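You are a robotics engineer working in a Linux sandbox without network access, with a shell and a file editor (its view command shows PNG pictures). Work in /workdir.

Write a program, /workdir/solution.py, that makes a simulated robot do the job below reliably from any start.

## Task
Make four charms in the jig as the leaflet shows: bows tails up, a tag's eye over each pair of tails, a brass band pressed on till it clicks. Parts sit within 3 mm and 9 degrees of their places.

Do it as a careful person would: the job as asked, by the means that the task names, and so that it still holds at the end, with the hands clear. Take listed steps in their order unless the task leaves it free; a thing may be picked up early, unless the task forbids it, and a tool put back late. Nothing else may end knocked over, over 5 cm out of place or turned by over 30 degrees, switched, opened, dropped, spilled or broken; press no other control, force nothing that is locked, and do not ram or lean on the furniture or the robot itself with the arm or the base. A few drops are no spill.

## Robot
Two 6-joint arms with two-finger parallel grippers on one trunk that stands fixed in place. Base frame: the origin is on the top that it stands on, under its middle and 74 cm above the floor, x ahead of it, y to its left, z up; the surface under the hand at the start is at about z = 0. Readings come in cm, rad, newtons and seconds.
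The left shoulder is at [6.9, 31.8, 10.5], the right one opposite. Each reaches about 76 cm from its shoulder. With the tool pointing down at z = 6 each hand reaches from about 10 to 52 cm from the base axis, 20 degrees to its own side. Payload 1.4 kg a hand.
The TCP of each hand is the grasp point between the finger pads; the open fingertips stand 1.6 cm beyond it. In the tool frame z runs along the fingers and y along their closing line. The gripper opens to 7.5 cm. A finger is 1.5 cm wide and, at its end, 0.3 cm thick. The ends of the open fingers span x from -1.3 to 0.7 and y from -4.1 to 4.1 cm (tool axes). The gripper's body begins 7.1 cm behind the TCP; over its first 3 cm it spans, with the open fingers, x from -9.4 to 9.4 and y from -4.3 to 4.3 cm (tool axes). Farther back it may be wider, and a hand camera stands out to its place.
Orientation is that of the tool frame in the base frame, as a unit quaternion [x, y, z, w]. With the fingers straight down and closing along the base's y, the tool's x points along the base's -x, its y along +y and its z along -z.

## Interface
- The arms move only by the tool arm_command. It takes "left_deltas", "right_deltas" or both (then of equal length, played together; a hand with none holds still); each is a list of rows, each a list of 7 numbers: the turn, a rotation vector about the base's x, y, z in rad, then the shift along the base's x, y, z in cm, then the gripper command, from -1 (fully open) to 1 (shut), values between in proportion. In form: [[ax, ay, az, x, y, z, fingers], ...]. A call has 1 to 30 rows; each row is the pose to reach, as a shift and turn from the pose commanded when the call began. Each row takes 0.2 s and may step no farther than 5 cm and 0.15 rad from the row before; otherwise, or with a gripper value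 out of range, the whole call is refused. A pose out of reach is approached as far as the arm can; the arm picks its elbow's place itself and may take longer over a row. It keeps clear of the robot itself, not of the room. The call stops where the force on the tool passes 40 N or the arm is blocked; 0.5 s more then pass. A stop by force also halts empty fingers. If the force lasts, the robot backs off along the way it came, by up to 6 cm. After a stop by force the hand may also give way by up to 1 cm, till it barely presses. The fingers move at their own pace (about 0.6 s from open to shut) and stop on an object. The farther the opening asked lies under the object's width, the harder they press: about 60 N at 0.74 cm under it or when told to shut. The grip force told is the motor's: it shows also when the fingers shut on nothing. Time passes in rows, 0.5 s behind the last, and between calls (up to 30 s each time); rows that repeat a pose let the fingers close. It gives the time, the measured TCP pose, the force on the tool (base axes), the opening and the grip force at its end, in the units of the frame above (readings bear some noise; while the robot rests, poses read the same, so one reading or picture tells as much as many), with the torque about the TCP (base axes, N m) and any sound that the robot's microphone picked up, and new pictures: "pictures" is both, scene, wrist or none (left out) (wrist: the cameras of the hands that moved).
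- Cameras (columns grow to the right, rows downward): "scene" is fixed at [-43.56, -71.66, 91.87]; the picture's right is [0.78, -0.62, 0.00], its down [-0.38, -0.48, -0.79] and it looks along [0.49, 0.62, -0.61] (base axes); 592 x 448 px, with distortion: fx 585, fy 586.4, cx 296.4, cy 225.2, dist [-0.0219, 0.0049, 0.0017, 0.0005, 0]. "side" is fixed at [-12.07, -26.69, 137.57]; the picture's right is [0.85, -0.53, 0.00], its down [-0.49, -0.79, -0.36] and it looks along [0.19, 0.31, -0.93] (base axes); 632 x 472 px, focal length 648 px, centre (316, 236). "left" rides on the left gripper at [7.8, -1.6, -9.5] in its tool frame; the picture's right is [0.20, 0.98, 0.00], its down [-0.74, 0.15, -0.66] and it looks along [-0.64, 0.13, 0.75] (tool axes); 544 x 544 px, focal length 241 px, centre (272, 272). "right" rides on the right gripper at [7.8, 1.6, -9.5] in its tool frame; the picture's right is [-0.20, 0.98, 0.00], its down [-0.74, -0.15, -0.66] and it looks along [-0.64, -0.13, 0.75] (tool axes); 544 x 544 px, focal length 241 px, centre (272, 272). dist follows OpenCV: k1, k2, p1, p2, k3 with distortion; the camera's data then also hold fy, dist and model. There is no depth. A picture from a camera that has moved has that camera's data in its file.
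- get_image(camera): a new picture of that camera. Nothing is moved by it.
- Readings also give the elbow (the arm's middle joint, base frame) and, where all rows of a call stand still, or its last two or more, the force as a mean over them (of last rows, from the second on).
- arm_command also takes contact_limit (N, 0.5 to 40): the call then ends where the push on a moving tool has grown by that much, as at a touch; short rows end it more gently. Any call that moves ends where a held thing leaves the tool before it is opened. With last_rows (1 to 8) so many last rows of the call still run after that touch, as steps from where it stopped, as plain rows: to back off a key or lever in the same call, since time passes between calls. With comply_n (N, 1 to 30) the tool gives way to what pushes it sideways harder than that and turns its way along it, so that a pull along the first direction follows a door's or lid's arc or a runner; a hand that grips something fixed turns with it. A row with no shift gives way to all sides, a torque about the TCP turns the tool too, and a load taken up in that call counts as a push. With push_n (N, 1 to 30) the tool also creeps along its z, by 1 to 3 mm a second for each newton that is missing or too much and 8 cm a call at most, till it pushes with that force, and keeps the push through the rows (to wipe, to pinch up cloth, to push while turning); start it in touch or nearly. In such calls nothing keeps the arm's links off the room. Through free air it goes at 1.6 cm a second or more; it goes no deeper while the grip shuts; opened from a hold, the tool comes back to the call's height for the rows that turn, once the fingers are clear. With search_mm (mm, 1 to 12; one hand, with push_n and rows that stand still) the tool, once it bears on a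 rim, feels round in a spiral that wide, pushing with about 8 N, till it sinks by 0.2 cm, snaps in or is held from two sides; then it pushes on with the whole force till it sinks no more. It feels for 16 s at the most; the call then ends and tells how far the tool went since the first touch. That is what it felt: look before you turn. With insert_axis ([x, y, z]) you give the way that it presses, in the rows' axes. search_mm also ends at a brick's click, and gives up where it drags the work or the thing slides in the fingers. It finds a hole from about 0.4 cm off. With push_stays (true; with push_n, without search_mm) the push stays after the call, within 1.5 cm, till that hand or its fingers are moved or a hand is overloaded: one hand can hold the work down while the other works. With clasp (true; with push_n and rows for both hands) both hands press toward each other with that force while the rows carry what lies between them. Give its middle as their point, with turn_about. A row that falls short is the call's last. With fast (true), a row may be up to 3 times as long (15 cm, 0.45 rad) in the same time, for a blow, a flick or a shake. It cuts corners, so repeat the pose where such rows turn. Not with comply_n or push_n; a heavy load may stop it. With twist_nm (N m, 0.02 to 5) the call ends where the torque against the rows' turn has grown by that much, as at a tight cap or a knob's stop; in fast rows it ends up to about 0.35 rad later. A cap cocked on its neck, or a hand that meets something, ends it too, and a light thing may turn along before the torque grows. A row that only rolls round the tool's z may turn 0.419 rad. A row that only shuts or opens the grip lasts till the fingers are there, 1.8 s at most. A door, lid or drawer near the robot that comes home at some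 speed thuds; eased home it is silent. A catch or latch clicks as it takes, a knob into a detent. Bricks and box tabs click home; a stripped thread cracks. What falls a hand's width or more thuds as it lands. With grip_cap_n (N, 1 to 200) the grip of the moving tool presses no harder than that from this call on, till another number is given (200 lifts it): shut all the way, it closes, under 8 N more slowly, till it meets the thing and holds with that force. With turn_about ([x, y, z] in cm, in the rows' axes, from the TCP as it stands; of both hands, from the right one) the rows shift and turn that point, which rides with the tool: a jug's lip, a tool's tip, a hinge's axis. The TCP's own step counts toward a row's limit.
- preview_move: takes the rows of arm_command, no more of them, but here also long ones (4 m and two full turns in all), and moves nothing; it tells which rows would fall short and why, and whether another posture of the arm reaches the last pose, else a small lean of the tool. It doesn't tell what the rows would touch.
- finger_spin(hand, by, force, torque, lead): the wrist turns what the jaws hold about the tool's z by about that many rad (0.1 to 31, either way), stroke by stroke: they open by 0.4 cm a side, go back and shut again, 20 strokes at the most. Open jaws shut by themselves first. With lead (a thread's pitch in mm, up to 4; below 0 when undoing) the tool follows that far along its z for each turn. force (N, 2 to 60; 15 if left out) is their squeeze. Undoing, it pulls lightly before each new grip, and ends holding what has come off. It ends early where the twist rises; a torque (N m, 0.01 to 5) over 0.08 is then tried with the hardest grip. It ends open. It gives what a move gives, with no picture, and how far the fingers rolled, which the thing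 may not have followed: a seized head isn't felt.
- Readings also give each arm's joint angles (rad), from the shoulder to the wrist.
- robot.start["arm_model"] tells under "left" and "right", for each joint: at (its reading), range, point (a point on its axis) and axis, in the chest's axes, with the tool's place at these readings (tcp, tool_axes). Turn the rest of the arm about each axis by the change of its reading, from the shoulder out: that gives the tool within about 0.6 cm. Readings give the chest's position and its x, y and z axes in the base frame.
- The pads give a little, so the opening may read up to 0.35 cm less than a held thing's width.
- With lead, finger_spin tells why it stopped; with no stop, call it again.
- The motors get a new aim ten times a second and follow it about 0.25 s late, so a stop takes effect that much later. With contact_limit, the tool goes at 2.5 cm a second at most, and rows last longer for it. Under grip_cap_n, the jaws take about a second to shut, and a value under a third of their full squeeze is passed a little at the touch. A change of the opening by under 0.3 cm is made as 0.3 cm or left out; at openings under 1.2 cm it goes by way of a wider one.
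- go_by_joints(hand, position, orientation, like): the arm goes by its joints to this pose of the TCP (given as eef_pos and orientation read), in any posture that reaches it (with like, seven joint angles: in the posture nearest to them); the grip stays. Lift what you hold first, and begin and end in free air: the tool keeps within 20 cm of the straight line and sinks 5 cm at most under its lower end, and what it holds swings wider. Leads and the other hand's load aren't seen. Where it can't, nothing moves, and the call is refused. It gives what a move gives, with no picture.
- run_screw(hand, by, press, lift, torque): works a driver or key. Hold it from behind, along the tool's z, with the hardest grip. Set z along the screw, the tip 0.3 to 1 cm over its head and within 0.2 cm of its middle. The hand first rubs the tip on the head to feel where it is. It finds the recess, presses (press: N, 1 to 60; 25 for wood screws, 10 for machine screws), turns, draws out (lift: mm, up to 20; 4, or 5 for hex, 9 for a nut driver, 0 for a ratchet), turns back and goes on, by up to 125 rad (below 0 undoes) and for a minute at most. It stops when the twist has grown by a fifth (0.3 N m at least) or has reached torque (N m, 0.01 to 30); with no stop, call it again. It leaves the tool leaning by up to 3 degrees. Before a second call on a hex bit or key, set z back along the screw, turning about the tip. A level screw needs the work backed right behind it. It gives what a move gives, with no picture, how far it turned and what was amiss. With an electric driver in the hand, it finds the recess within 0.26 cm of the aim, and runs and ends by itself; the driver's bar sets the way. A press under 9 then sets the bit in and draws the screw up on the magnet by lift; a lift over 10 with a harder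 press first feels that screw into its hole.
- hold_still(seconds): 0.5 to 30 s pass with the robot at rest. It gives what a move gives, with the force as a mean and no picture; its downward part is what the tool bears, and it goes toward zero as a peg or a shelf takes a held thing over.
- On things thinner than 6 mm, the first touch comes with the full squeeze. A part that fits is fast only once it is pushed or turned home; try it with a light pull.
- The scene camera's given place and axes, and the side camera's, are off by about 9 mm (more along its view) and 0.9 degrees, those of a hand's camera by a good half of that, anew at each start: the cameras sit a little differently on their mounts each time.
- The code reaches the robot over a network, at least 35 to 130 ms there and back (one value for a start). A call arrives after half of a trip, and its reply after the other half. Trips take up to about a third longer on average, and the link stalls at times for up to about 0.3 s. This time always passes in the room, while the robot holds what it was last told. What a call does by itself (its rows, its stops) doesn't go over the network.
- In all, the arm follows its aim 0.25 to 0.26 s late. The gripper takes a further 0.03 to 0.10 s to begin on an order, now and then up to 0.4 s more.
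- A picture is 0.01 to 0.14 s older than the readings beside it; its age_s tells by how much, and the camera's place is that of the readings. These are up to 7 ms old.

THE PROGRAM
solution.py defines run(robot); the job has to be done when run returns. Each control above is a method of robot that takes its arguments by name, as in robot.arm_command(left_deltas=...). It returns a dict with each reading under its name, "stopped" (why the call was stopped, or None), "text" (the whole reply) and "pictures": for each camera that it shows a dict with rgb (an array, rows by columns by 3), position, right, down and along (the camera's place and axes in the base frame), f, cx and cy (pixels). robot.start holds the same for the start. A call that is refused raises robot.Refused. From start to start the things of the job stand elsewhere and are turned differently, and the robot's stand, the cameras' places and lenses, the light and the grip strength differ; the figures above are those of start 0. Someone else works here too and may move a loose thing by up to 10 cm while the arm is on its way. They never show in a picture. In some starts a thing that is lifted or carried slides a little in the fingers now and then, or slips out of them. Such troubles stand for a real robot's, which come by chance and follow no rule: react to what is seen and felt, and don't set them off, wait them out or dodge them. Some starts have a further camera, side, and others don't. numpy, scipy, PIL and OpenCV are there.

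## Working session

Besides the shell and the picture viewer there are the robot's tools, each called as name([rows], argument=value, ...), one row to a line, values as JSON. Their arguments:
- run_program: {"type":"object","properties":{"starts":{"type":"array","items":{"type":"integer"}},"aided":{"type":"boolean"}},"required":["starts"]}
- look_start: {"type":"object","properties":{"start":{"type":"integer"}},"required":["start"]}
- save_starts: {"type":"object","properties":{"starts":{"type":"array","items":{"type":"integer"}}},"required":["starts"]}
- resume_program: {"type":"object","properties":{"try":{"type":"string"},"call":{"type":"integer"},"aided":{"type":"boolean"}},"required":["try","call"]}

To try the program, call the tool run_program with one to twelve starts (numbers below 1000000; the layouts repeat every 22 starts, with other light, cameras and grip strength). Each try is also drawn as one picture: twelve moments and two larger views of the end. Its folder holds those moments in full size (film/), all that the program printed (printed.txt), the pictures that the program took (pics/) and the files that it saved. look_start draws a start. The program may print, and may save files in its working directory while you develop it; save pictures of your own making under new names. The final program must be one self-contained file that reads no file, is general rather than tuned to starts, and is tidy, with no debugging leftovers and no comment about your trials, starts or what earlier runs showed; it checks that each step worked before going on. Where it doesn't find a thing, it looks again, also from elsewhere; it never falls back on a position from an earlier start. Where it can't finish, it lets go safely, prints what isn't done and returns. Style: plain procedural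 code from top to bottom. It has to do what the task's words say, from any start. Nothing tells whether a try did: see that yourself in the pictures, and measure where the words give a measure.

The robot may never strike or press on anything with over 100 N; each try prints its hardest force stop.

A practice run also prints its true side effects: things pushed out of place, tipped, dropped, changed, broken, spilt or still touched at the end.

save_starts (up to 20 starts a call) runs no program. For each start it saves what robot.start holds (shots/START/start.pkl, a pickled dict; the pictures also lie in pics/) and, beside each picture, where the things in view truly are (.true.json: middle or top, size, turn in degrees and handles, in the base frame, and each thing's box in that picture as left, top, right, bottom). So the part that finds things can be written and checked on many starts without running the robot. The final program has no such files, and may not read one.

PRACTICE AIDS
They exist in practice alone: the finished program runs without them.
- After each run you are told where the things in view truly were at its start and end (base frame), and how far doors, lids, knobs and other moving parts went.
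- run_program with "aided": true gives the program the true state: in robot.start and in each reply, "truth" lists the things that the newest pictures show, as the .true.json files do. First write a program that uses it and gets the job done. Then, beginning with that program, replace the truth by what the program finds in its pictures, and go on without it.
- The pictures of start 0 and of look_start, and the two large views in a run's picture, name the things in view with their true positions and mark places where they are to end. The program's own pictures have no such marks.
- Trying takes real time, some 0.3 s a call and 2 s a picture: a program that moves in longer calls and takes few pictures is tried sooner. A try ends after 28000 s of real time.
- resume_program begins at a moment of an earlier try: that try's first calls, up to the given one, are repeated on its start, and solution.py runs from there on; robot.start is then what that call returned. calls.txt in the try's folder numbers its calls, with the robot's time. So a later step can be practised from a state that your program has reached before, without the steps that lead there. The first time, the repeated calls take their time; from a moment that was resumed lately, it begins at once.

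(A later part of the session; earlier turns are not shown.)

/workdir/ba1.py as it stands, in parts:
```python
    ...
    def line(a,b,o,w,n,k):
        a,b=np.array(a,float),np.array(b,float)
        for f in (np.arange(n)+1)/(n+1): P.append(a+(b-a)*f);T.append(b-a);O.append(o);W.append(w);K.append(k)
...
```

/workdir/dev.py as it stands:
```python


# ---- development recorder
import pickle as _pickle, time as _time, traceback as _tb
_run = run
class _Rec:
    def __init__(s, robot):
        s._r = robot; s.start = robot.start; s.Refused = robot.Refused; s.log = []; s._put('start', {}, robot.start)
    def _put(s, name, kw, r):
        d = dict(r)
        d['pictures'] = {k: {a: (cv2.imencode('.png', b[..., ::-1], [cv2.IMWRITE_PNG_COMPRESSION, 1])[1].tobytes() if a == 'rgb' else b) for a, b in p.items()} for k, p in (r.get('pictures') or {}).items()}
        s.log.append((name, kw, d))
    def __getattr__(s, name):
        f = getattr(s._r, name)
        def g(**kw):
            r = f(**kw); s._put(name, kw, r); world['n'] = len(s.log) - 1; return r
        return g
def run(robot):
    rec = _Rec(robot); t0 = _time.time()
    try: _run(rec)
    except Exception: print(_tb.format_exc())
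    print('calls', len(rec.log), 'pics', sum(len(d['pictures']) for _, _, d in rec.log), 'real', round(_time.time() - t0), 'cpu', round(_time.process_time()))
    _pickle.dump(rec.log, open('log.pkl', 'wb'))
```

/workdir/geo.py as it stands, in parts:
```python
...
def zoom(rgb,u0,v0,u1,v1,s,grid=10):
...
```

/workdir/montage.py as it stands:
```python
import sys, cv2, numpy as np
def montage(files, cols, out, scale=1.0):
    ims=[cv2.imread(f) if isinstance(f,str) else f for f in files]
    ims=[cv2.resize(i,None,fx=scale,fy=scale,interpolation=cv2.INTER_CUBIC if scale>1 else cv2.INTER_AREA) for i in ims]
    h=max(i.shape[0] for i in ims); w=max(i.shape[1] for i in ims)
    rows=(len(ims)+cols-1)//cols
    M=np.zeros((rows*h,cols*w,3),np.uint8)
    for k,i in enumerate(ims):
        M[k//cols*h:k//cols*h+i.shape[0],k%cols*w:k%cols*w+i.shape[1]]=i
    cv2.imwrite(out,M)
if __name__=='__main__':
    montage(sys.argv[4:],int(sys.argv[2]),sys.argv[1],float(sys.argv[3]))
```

```bash
cd /workdir && ls runs/007_start3/pics runs/007_start3/film && python3 montage.py v/a.png 3 1 shots/3/pics/*scene.png shots/4/pics/*scene.png shots/6/pics/*scene.png shots/7/pics/*scene.png shots/11/pics/*scene.png runs/007_start3/pics/007_left.png runs/007_start3/pics/005_left.png runs/007_start3/pics/008_left.png runs/007_start7/pics/008_left.png
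```

```text
runs/007_start3/film:
00_0s.png
01_0s.png
02_6s.png
03_6s.png
04_6s.png
05_12s.png
06_12s.png
07_19s.png
08_19s.png
09_19s.png
10_19s.png
11_19s.png

runs/007_start3/pics:
000_left.json
000_left.png
000_right.json
000_right.png
000_scene.json
000_scene.png
000_side.json
000_side.png
002_left.json
002_left.png
002_right.json
002_right.png
003_left.json
003_left.png
003_right.json
003_right.png
005_left.json
005_left.png
005_right.json
005_right.png
006_left.json
006_left.png
006_right.json
006_right.png
007_left.json
007_left.png
007_right.json
007_right.png
009_left.json
009_left.png
009_right.json
009_right.png
010_left.json
010_left.png
010_right.json
010_right.png
011_left.json
011_left.png
011_right.json
011_right.png
012_left.json
012_left.png
012_right.json
012_right.png
012_scene.json
012_scene.png[ WARN:0@0.071] global loadsave.cpp:275 findDecoder imread_('runs/007_start3/pics/008_left.png'): can't open/read file: check file path/integrity
[ WARN:0@0.071] global loadsave.cpp:275 findDecoder imread_('runs/007_start7/pics/008_left.png'): can't open/read file: check file path/integrity
Traceback (most recent call last):
  File "/workdir/montage.py", line 12, in <module>
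    montage(sys.argv[4:],int(sys.argv[2]),sys.argv[1],float(sys.argv[3]))
    ~~~~~~~^^^^^^^^^^^^^^^^^^^^^^^^^^^^^^^^^^^^^^^^^^^^^^^^^^^^^^^^^^^^^^
  File "/workdir/montage.py", line 4, in montage
    ims=[cv2.resize(i,None,fx=scale,fy=scale,interpolation=cv2.INTER_CUBIC if scale>1 else cv2.INTER_AREA) for i in ims]
         ~~~~~~~~~~^^^^^^^^^^^^^^^^^^^^^^^^^^^^^^^^^^^^^^^^^^^^^^^^^^^^^^^^^^^^^^^^^^^^^^^^^^^^^^^^^^^^^^^
cv2.error: OpenCV(4.12.0) /io/opencv/modules/imgproc/src/resize.cpp:4208: error: (-215:Assertion failed) !ssize.empty() in function 'resize'
```

View /workdir/v/a.png

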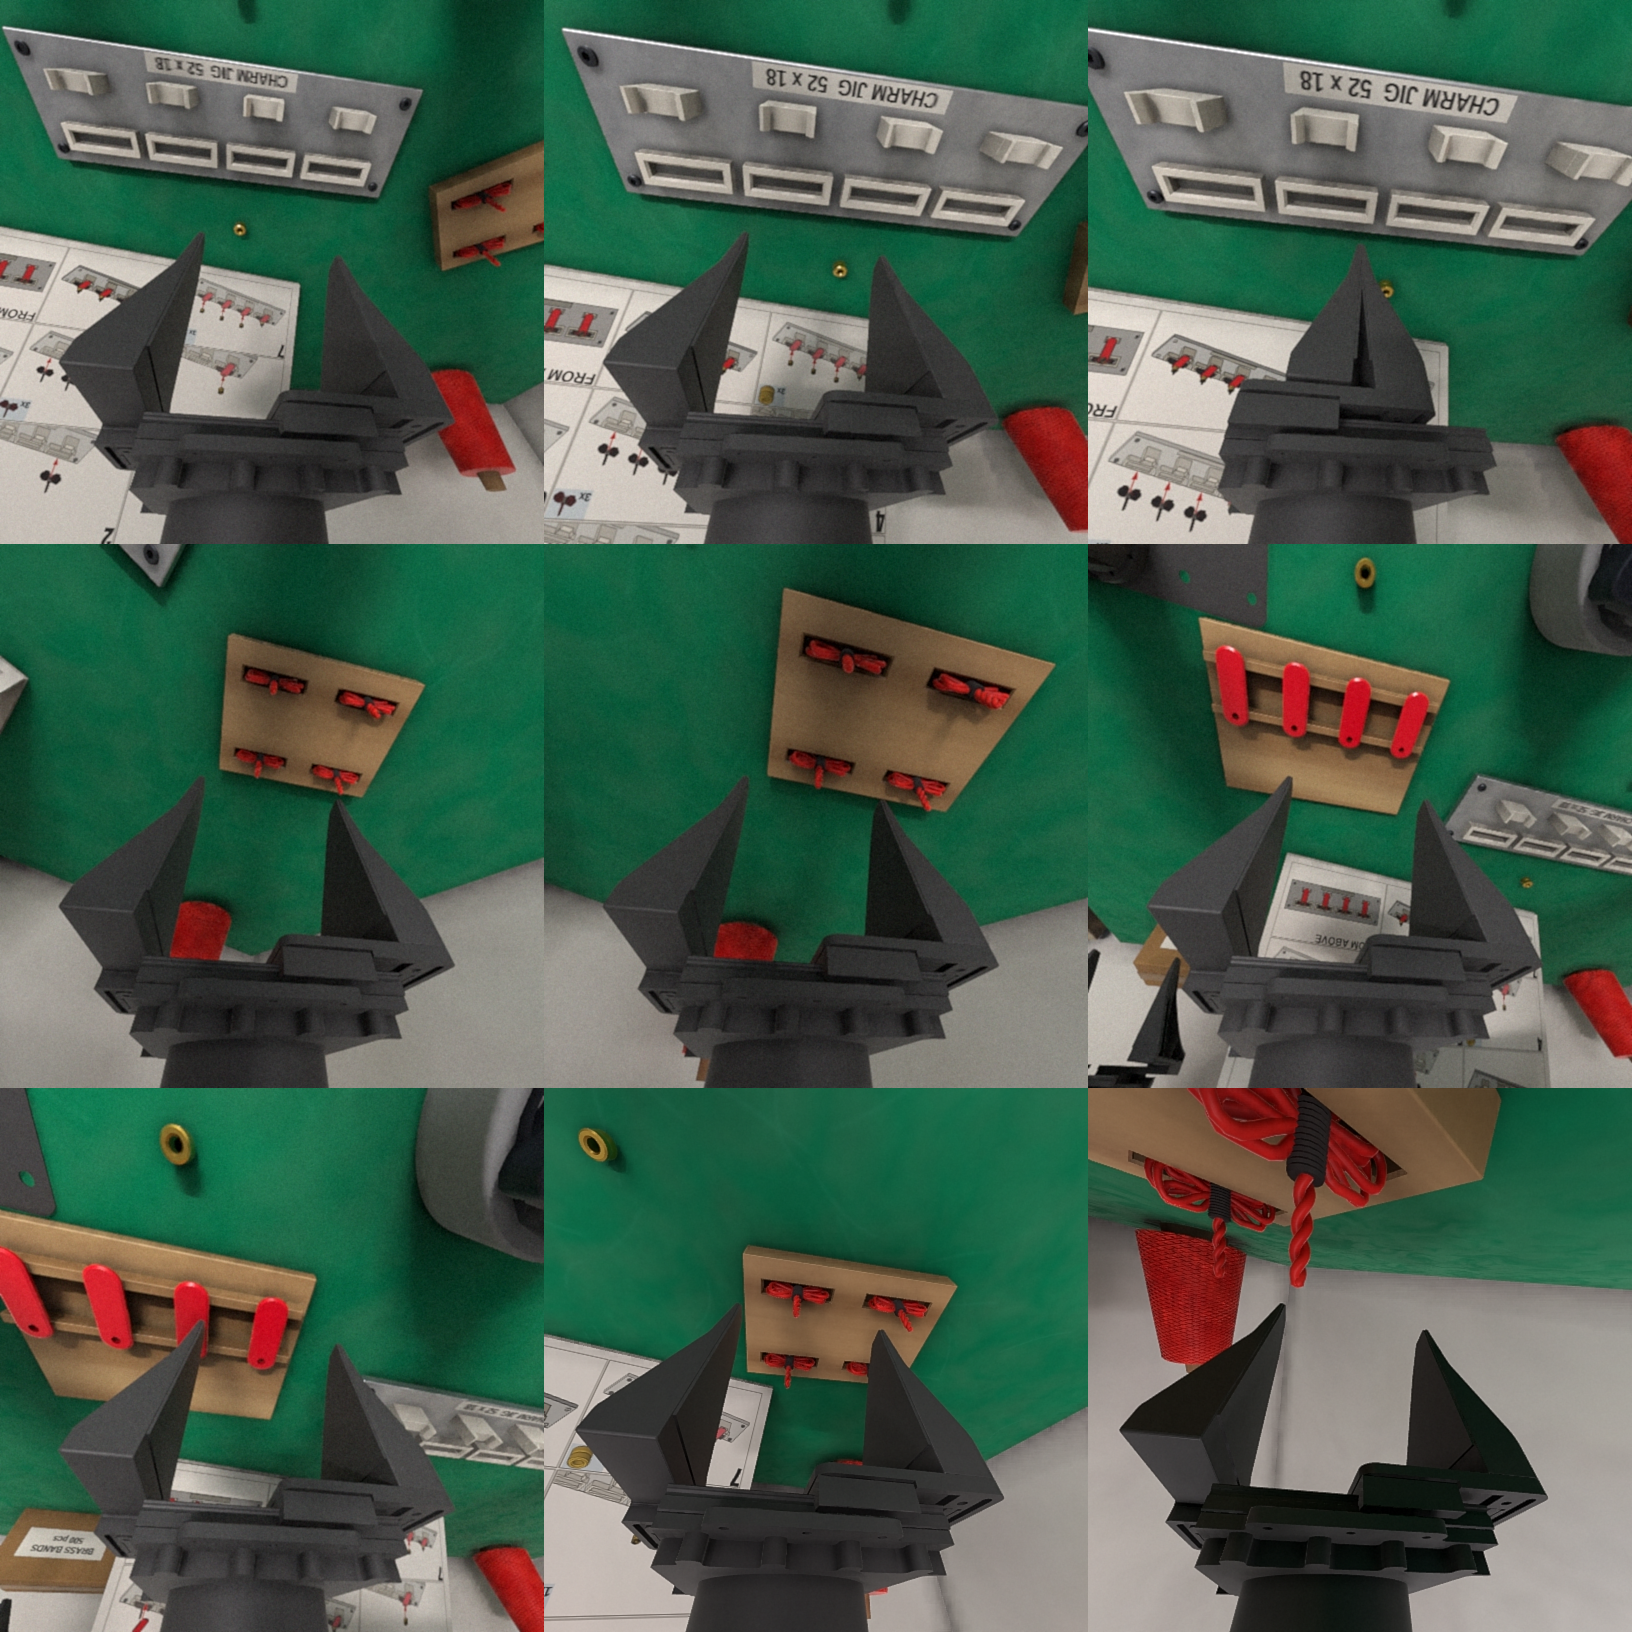

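```bash
cd /workdir && python3 montage.py v/a.png 3 1 shots/3/pics/*scene.png shots/6/pics/*scene.png shots/7/pics/*scene.png shots/10/pics/*scene.png shots/2/pics/*scene.png shots/3/pics/*left.png runs/007_start3/pics/007_left.png runs/007_start3/pics/009_left.png runs/007_start7/pics/009_left.png
```

```text
(no output)
```

View /workdir/v/a.png

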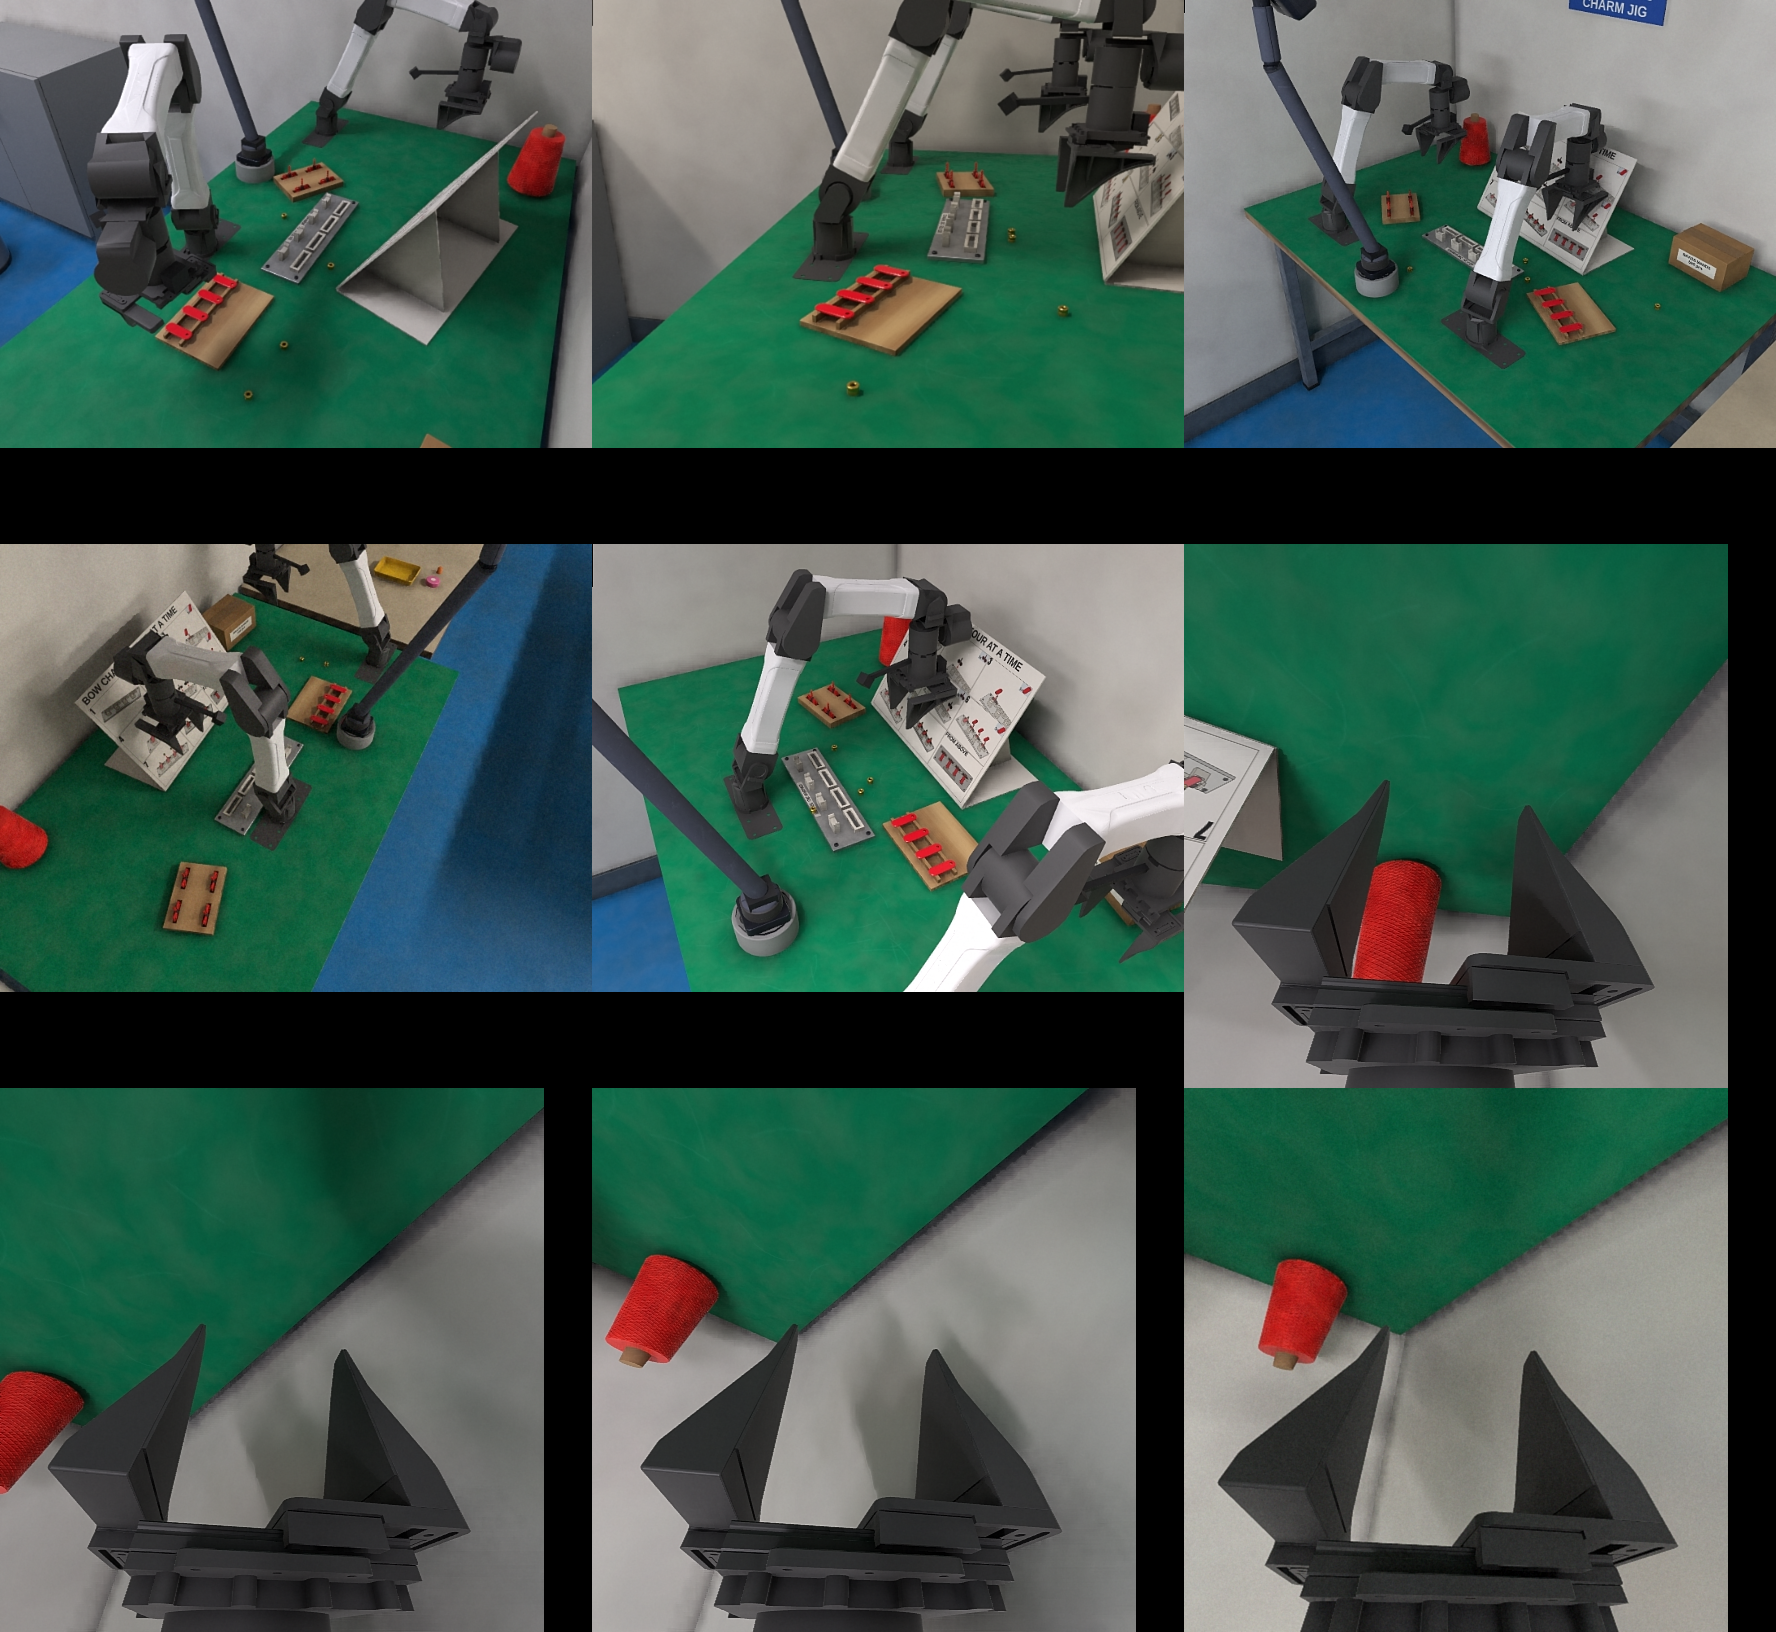

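```bash
cd /workdir
cat > lg.py <<'E'
import pickle,cv2,numpy as np,glob
def dec(r):
    r=dict(r); r['pictures']={k:{**p,'rgb':np.ascontiguousarray(cv2.imdecode(np.frombuffer(p['rgb'],np.uint8),1)[...,::-1])} for k,p in r['pictures'].items()}; return r
def load(d):
    return pickle.load(open(f'runs/{d}/log.pkl','rb'))
np.set_printoptions(precision=3,suppress=True,linewidth=180)
E
python3 - <<'E'
from lg import *
from montage import montage
ims=[];raw=[]
for s in range(12):
    L=load(f'007_start{s}'); H=np.zeros((300,420))
    for k in (2,3,4,5):
        for h in('left','right'):
            rgb=cv2.GaussianBlur(dec(L[k][2])['pictures'][h]['rgb'][:260].astype(np.float32),(0,0),.8); S=rgb.sum(2)+15
            a=(rgb[...,0]-rgb[...,1])/S; y=(rgb[...,1]-rgb[...,2])/S
            H+=np.histogram2d(y.ravel(),a.ravel(),bins=(300,420),range=((-.15,.6),(-.7,.8)))[0]
    im=cv2.applyColorMap(np.clip(np.log1p(H[::-1])*45,0,255).astype(np.uint8),cv2.COLORMAP_INFERNO)
    for a in np.arange(-.6,.8,.2): x=int((a+.7)*280); cv2.line(im,(x,0),(x,300),(90,90,90),1); cv2.putText(im,'%.1f'%a,(x,295),0,.35,(255,255,255))
    for y in np.arange(0,.6,.1): x=int(300-(y+.15)*400); cv2.line(im,(0,x),(420,x),(90,90,90),1); cv2.putText(im,'%.1f'%y,(0,x),0,.35,(255,255,255))
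    ims.append(im)
montage(ims,4,'v/a.png',1)
L=load('007_start0')
ims=[dec(L[k][2])['pictures'][h]['rgb'][...,::-1] for h in('left','right') for k in range(2,10)]
montage(ims,4,'v/b.png',.7)
E
```

```text
(no output)
```

View /workdir/v/a.png

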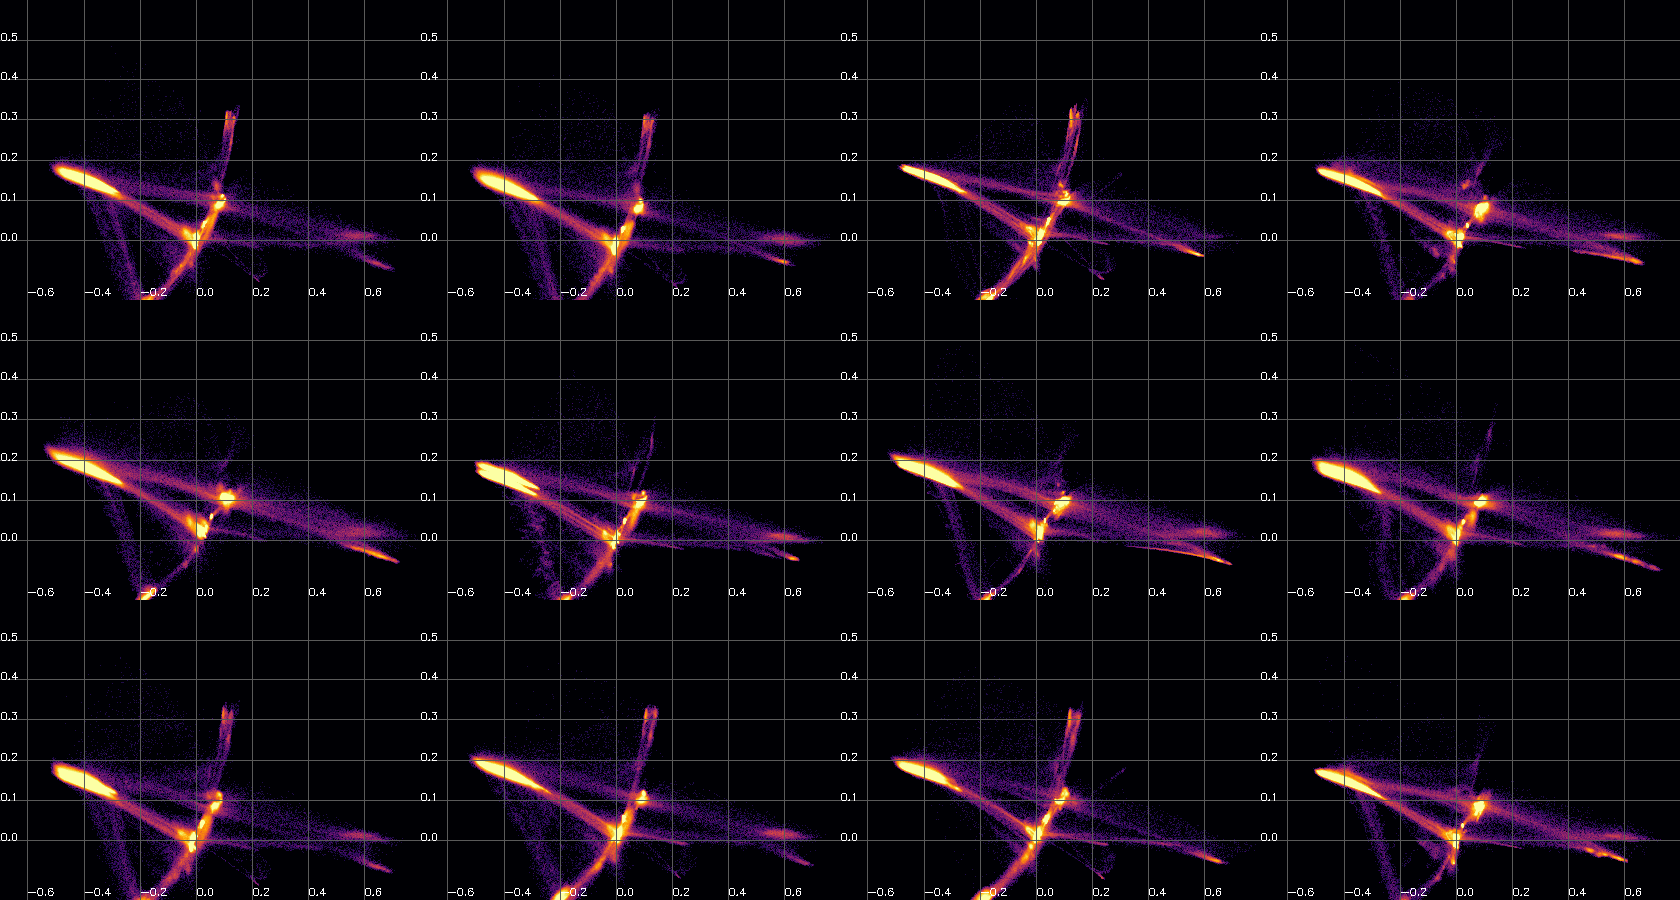

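View /workdir/v/b.png

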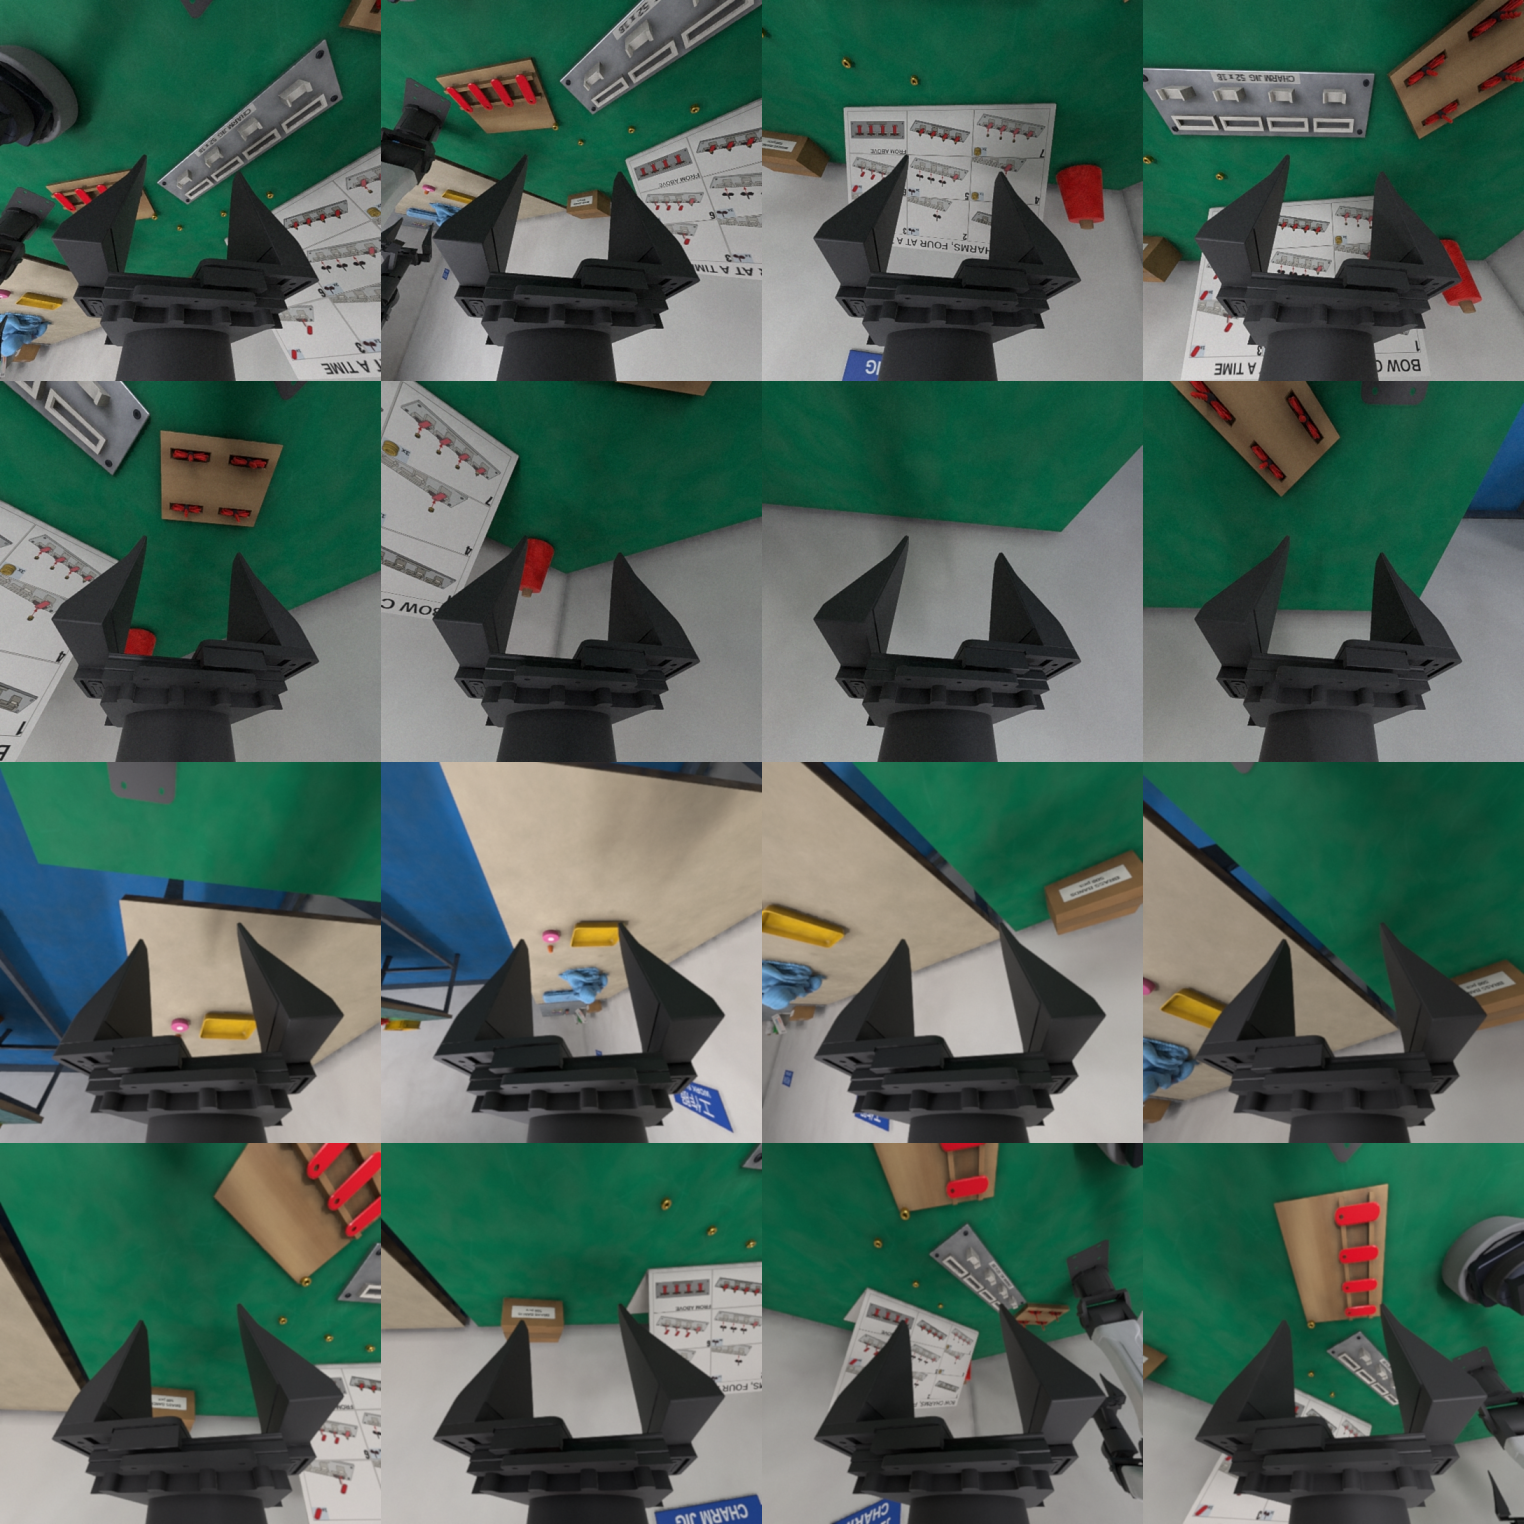

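```bash
cd /workdir && python3 - <<'E'
from lg import *
from montage import montage
from geo import zoom,proj
ims=[]
for s in (0,1,2,4,5,8,9,10,11):
    L=load(f'007_start{s}'); c=[]
    for k in range(2,10):
        r=dec(L[k][2])
        for h,p in r['pictures'].items():
            rgb=cv2.GaussianBlur(p['rgb'].astype(np.float32),(0,0),1); S=rgb.sum(2)+15
            a=(rgb[...,0]-rgb[...,1])/S; y=(rgb[...,1]-rgb[...,2])/S
            m=((y>0.17-0.15*a)&(a>-.3)).astype(np.uint8); n,lab,st,ce=cv2.connectedComponentsWithStats(cv2.morphologyEx(m,cv2.MORPH_CLOSE,np.ones((3,3))))
            for i in range(1,n):
                if 25<st[i,4]<400 and 20<ce[i,0]<524 and 20<ce[i,1]<300: c.append((st[i,4],p['rgb'],ce[i]))
    c.sort(key=lambda t:-t[0])
    for a,rgb,(u,v) in c[:4]: ims.append(zoom(rgb,int(u)-18,int(v)-18,int(u)+18,int(v)+18,5,0))
montage(ims,9,'v/a.png',1)
L=pickle.load(open('runs/005_start18/log.pkl','rb')); D={t:r for t,r in L if r.get('pictures')}
L=pickle.load(open('runs/006_start2/log.pkl','rb')); D2={t:r for t,r in L if r.get('pictures')}
b=[D[k]['pictures']['left']['rgb'][:300,:,::-1] for k in ('bandc','bandc2','tagc','tagc2')]+[D2[k]['pictures']['left']['rgb'][:300,:,::-1] for k in ('bowc','bowc3')]
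montage(b,3,'v/b.png',1.1)
cv2.imwrite('v/a.png',np.vstack([cv2.resize(cv2.imread('v/a.png'),(1794,797)),cv2.imread('v/b.png')]))
E
```

```text
(no output)
```

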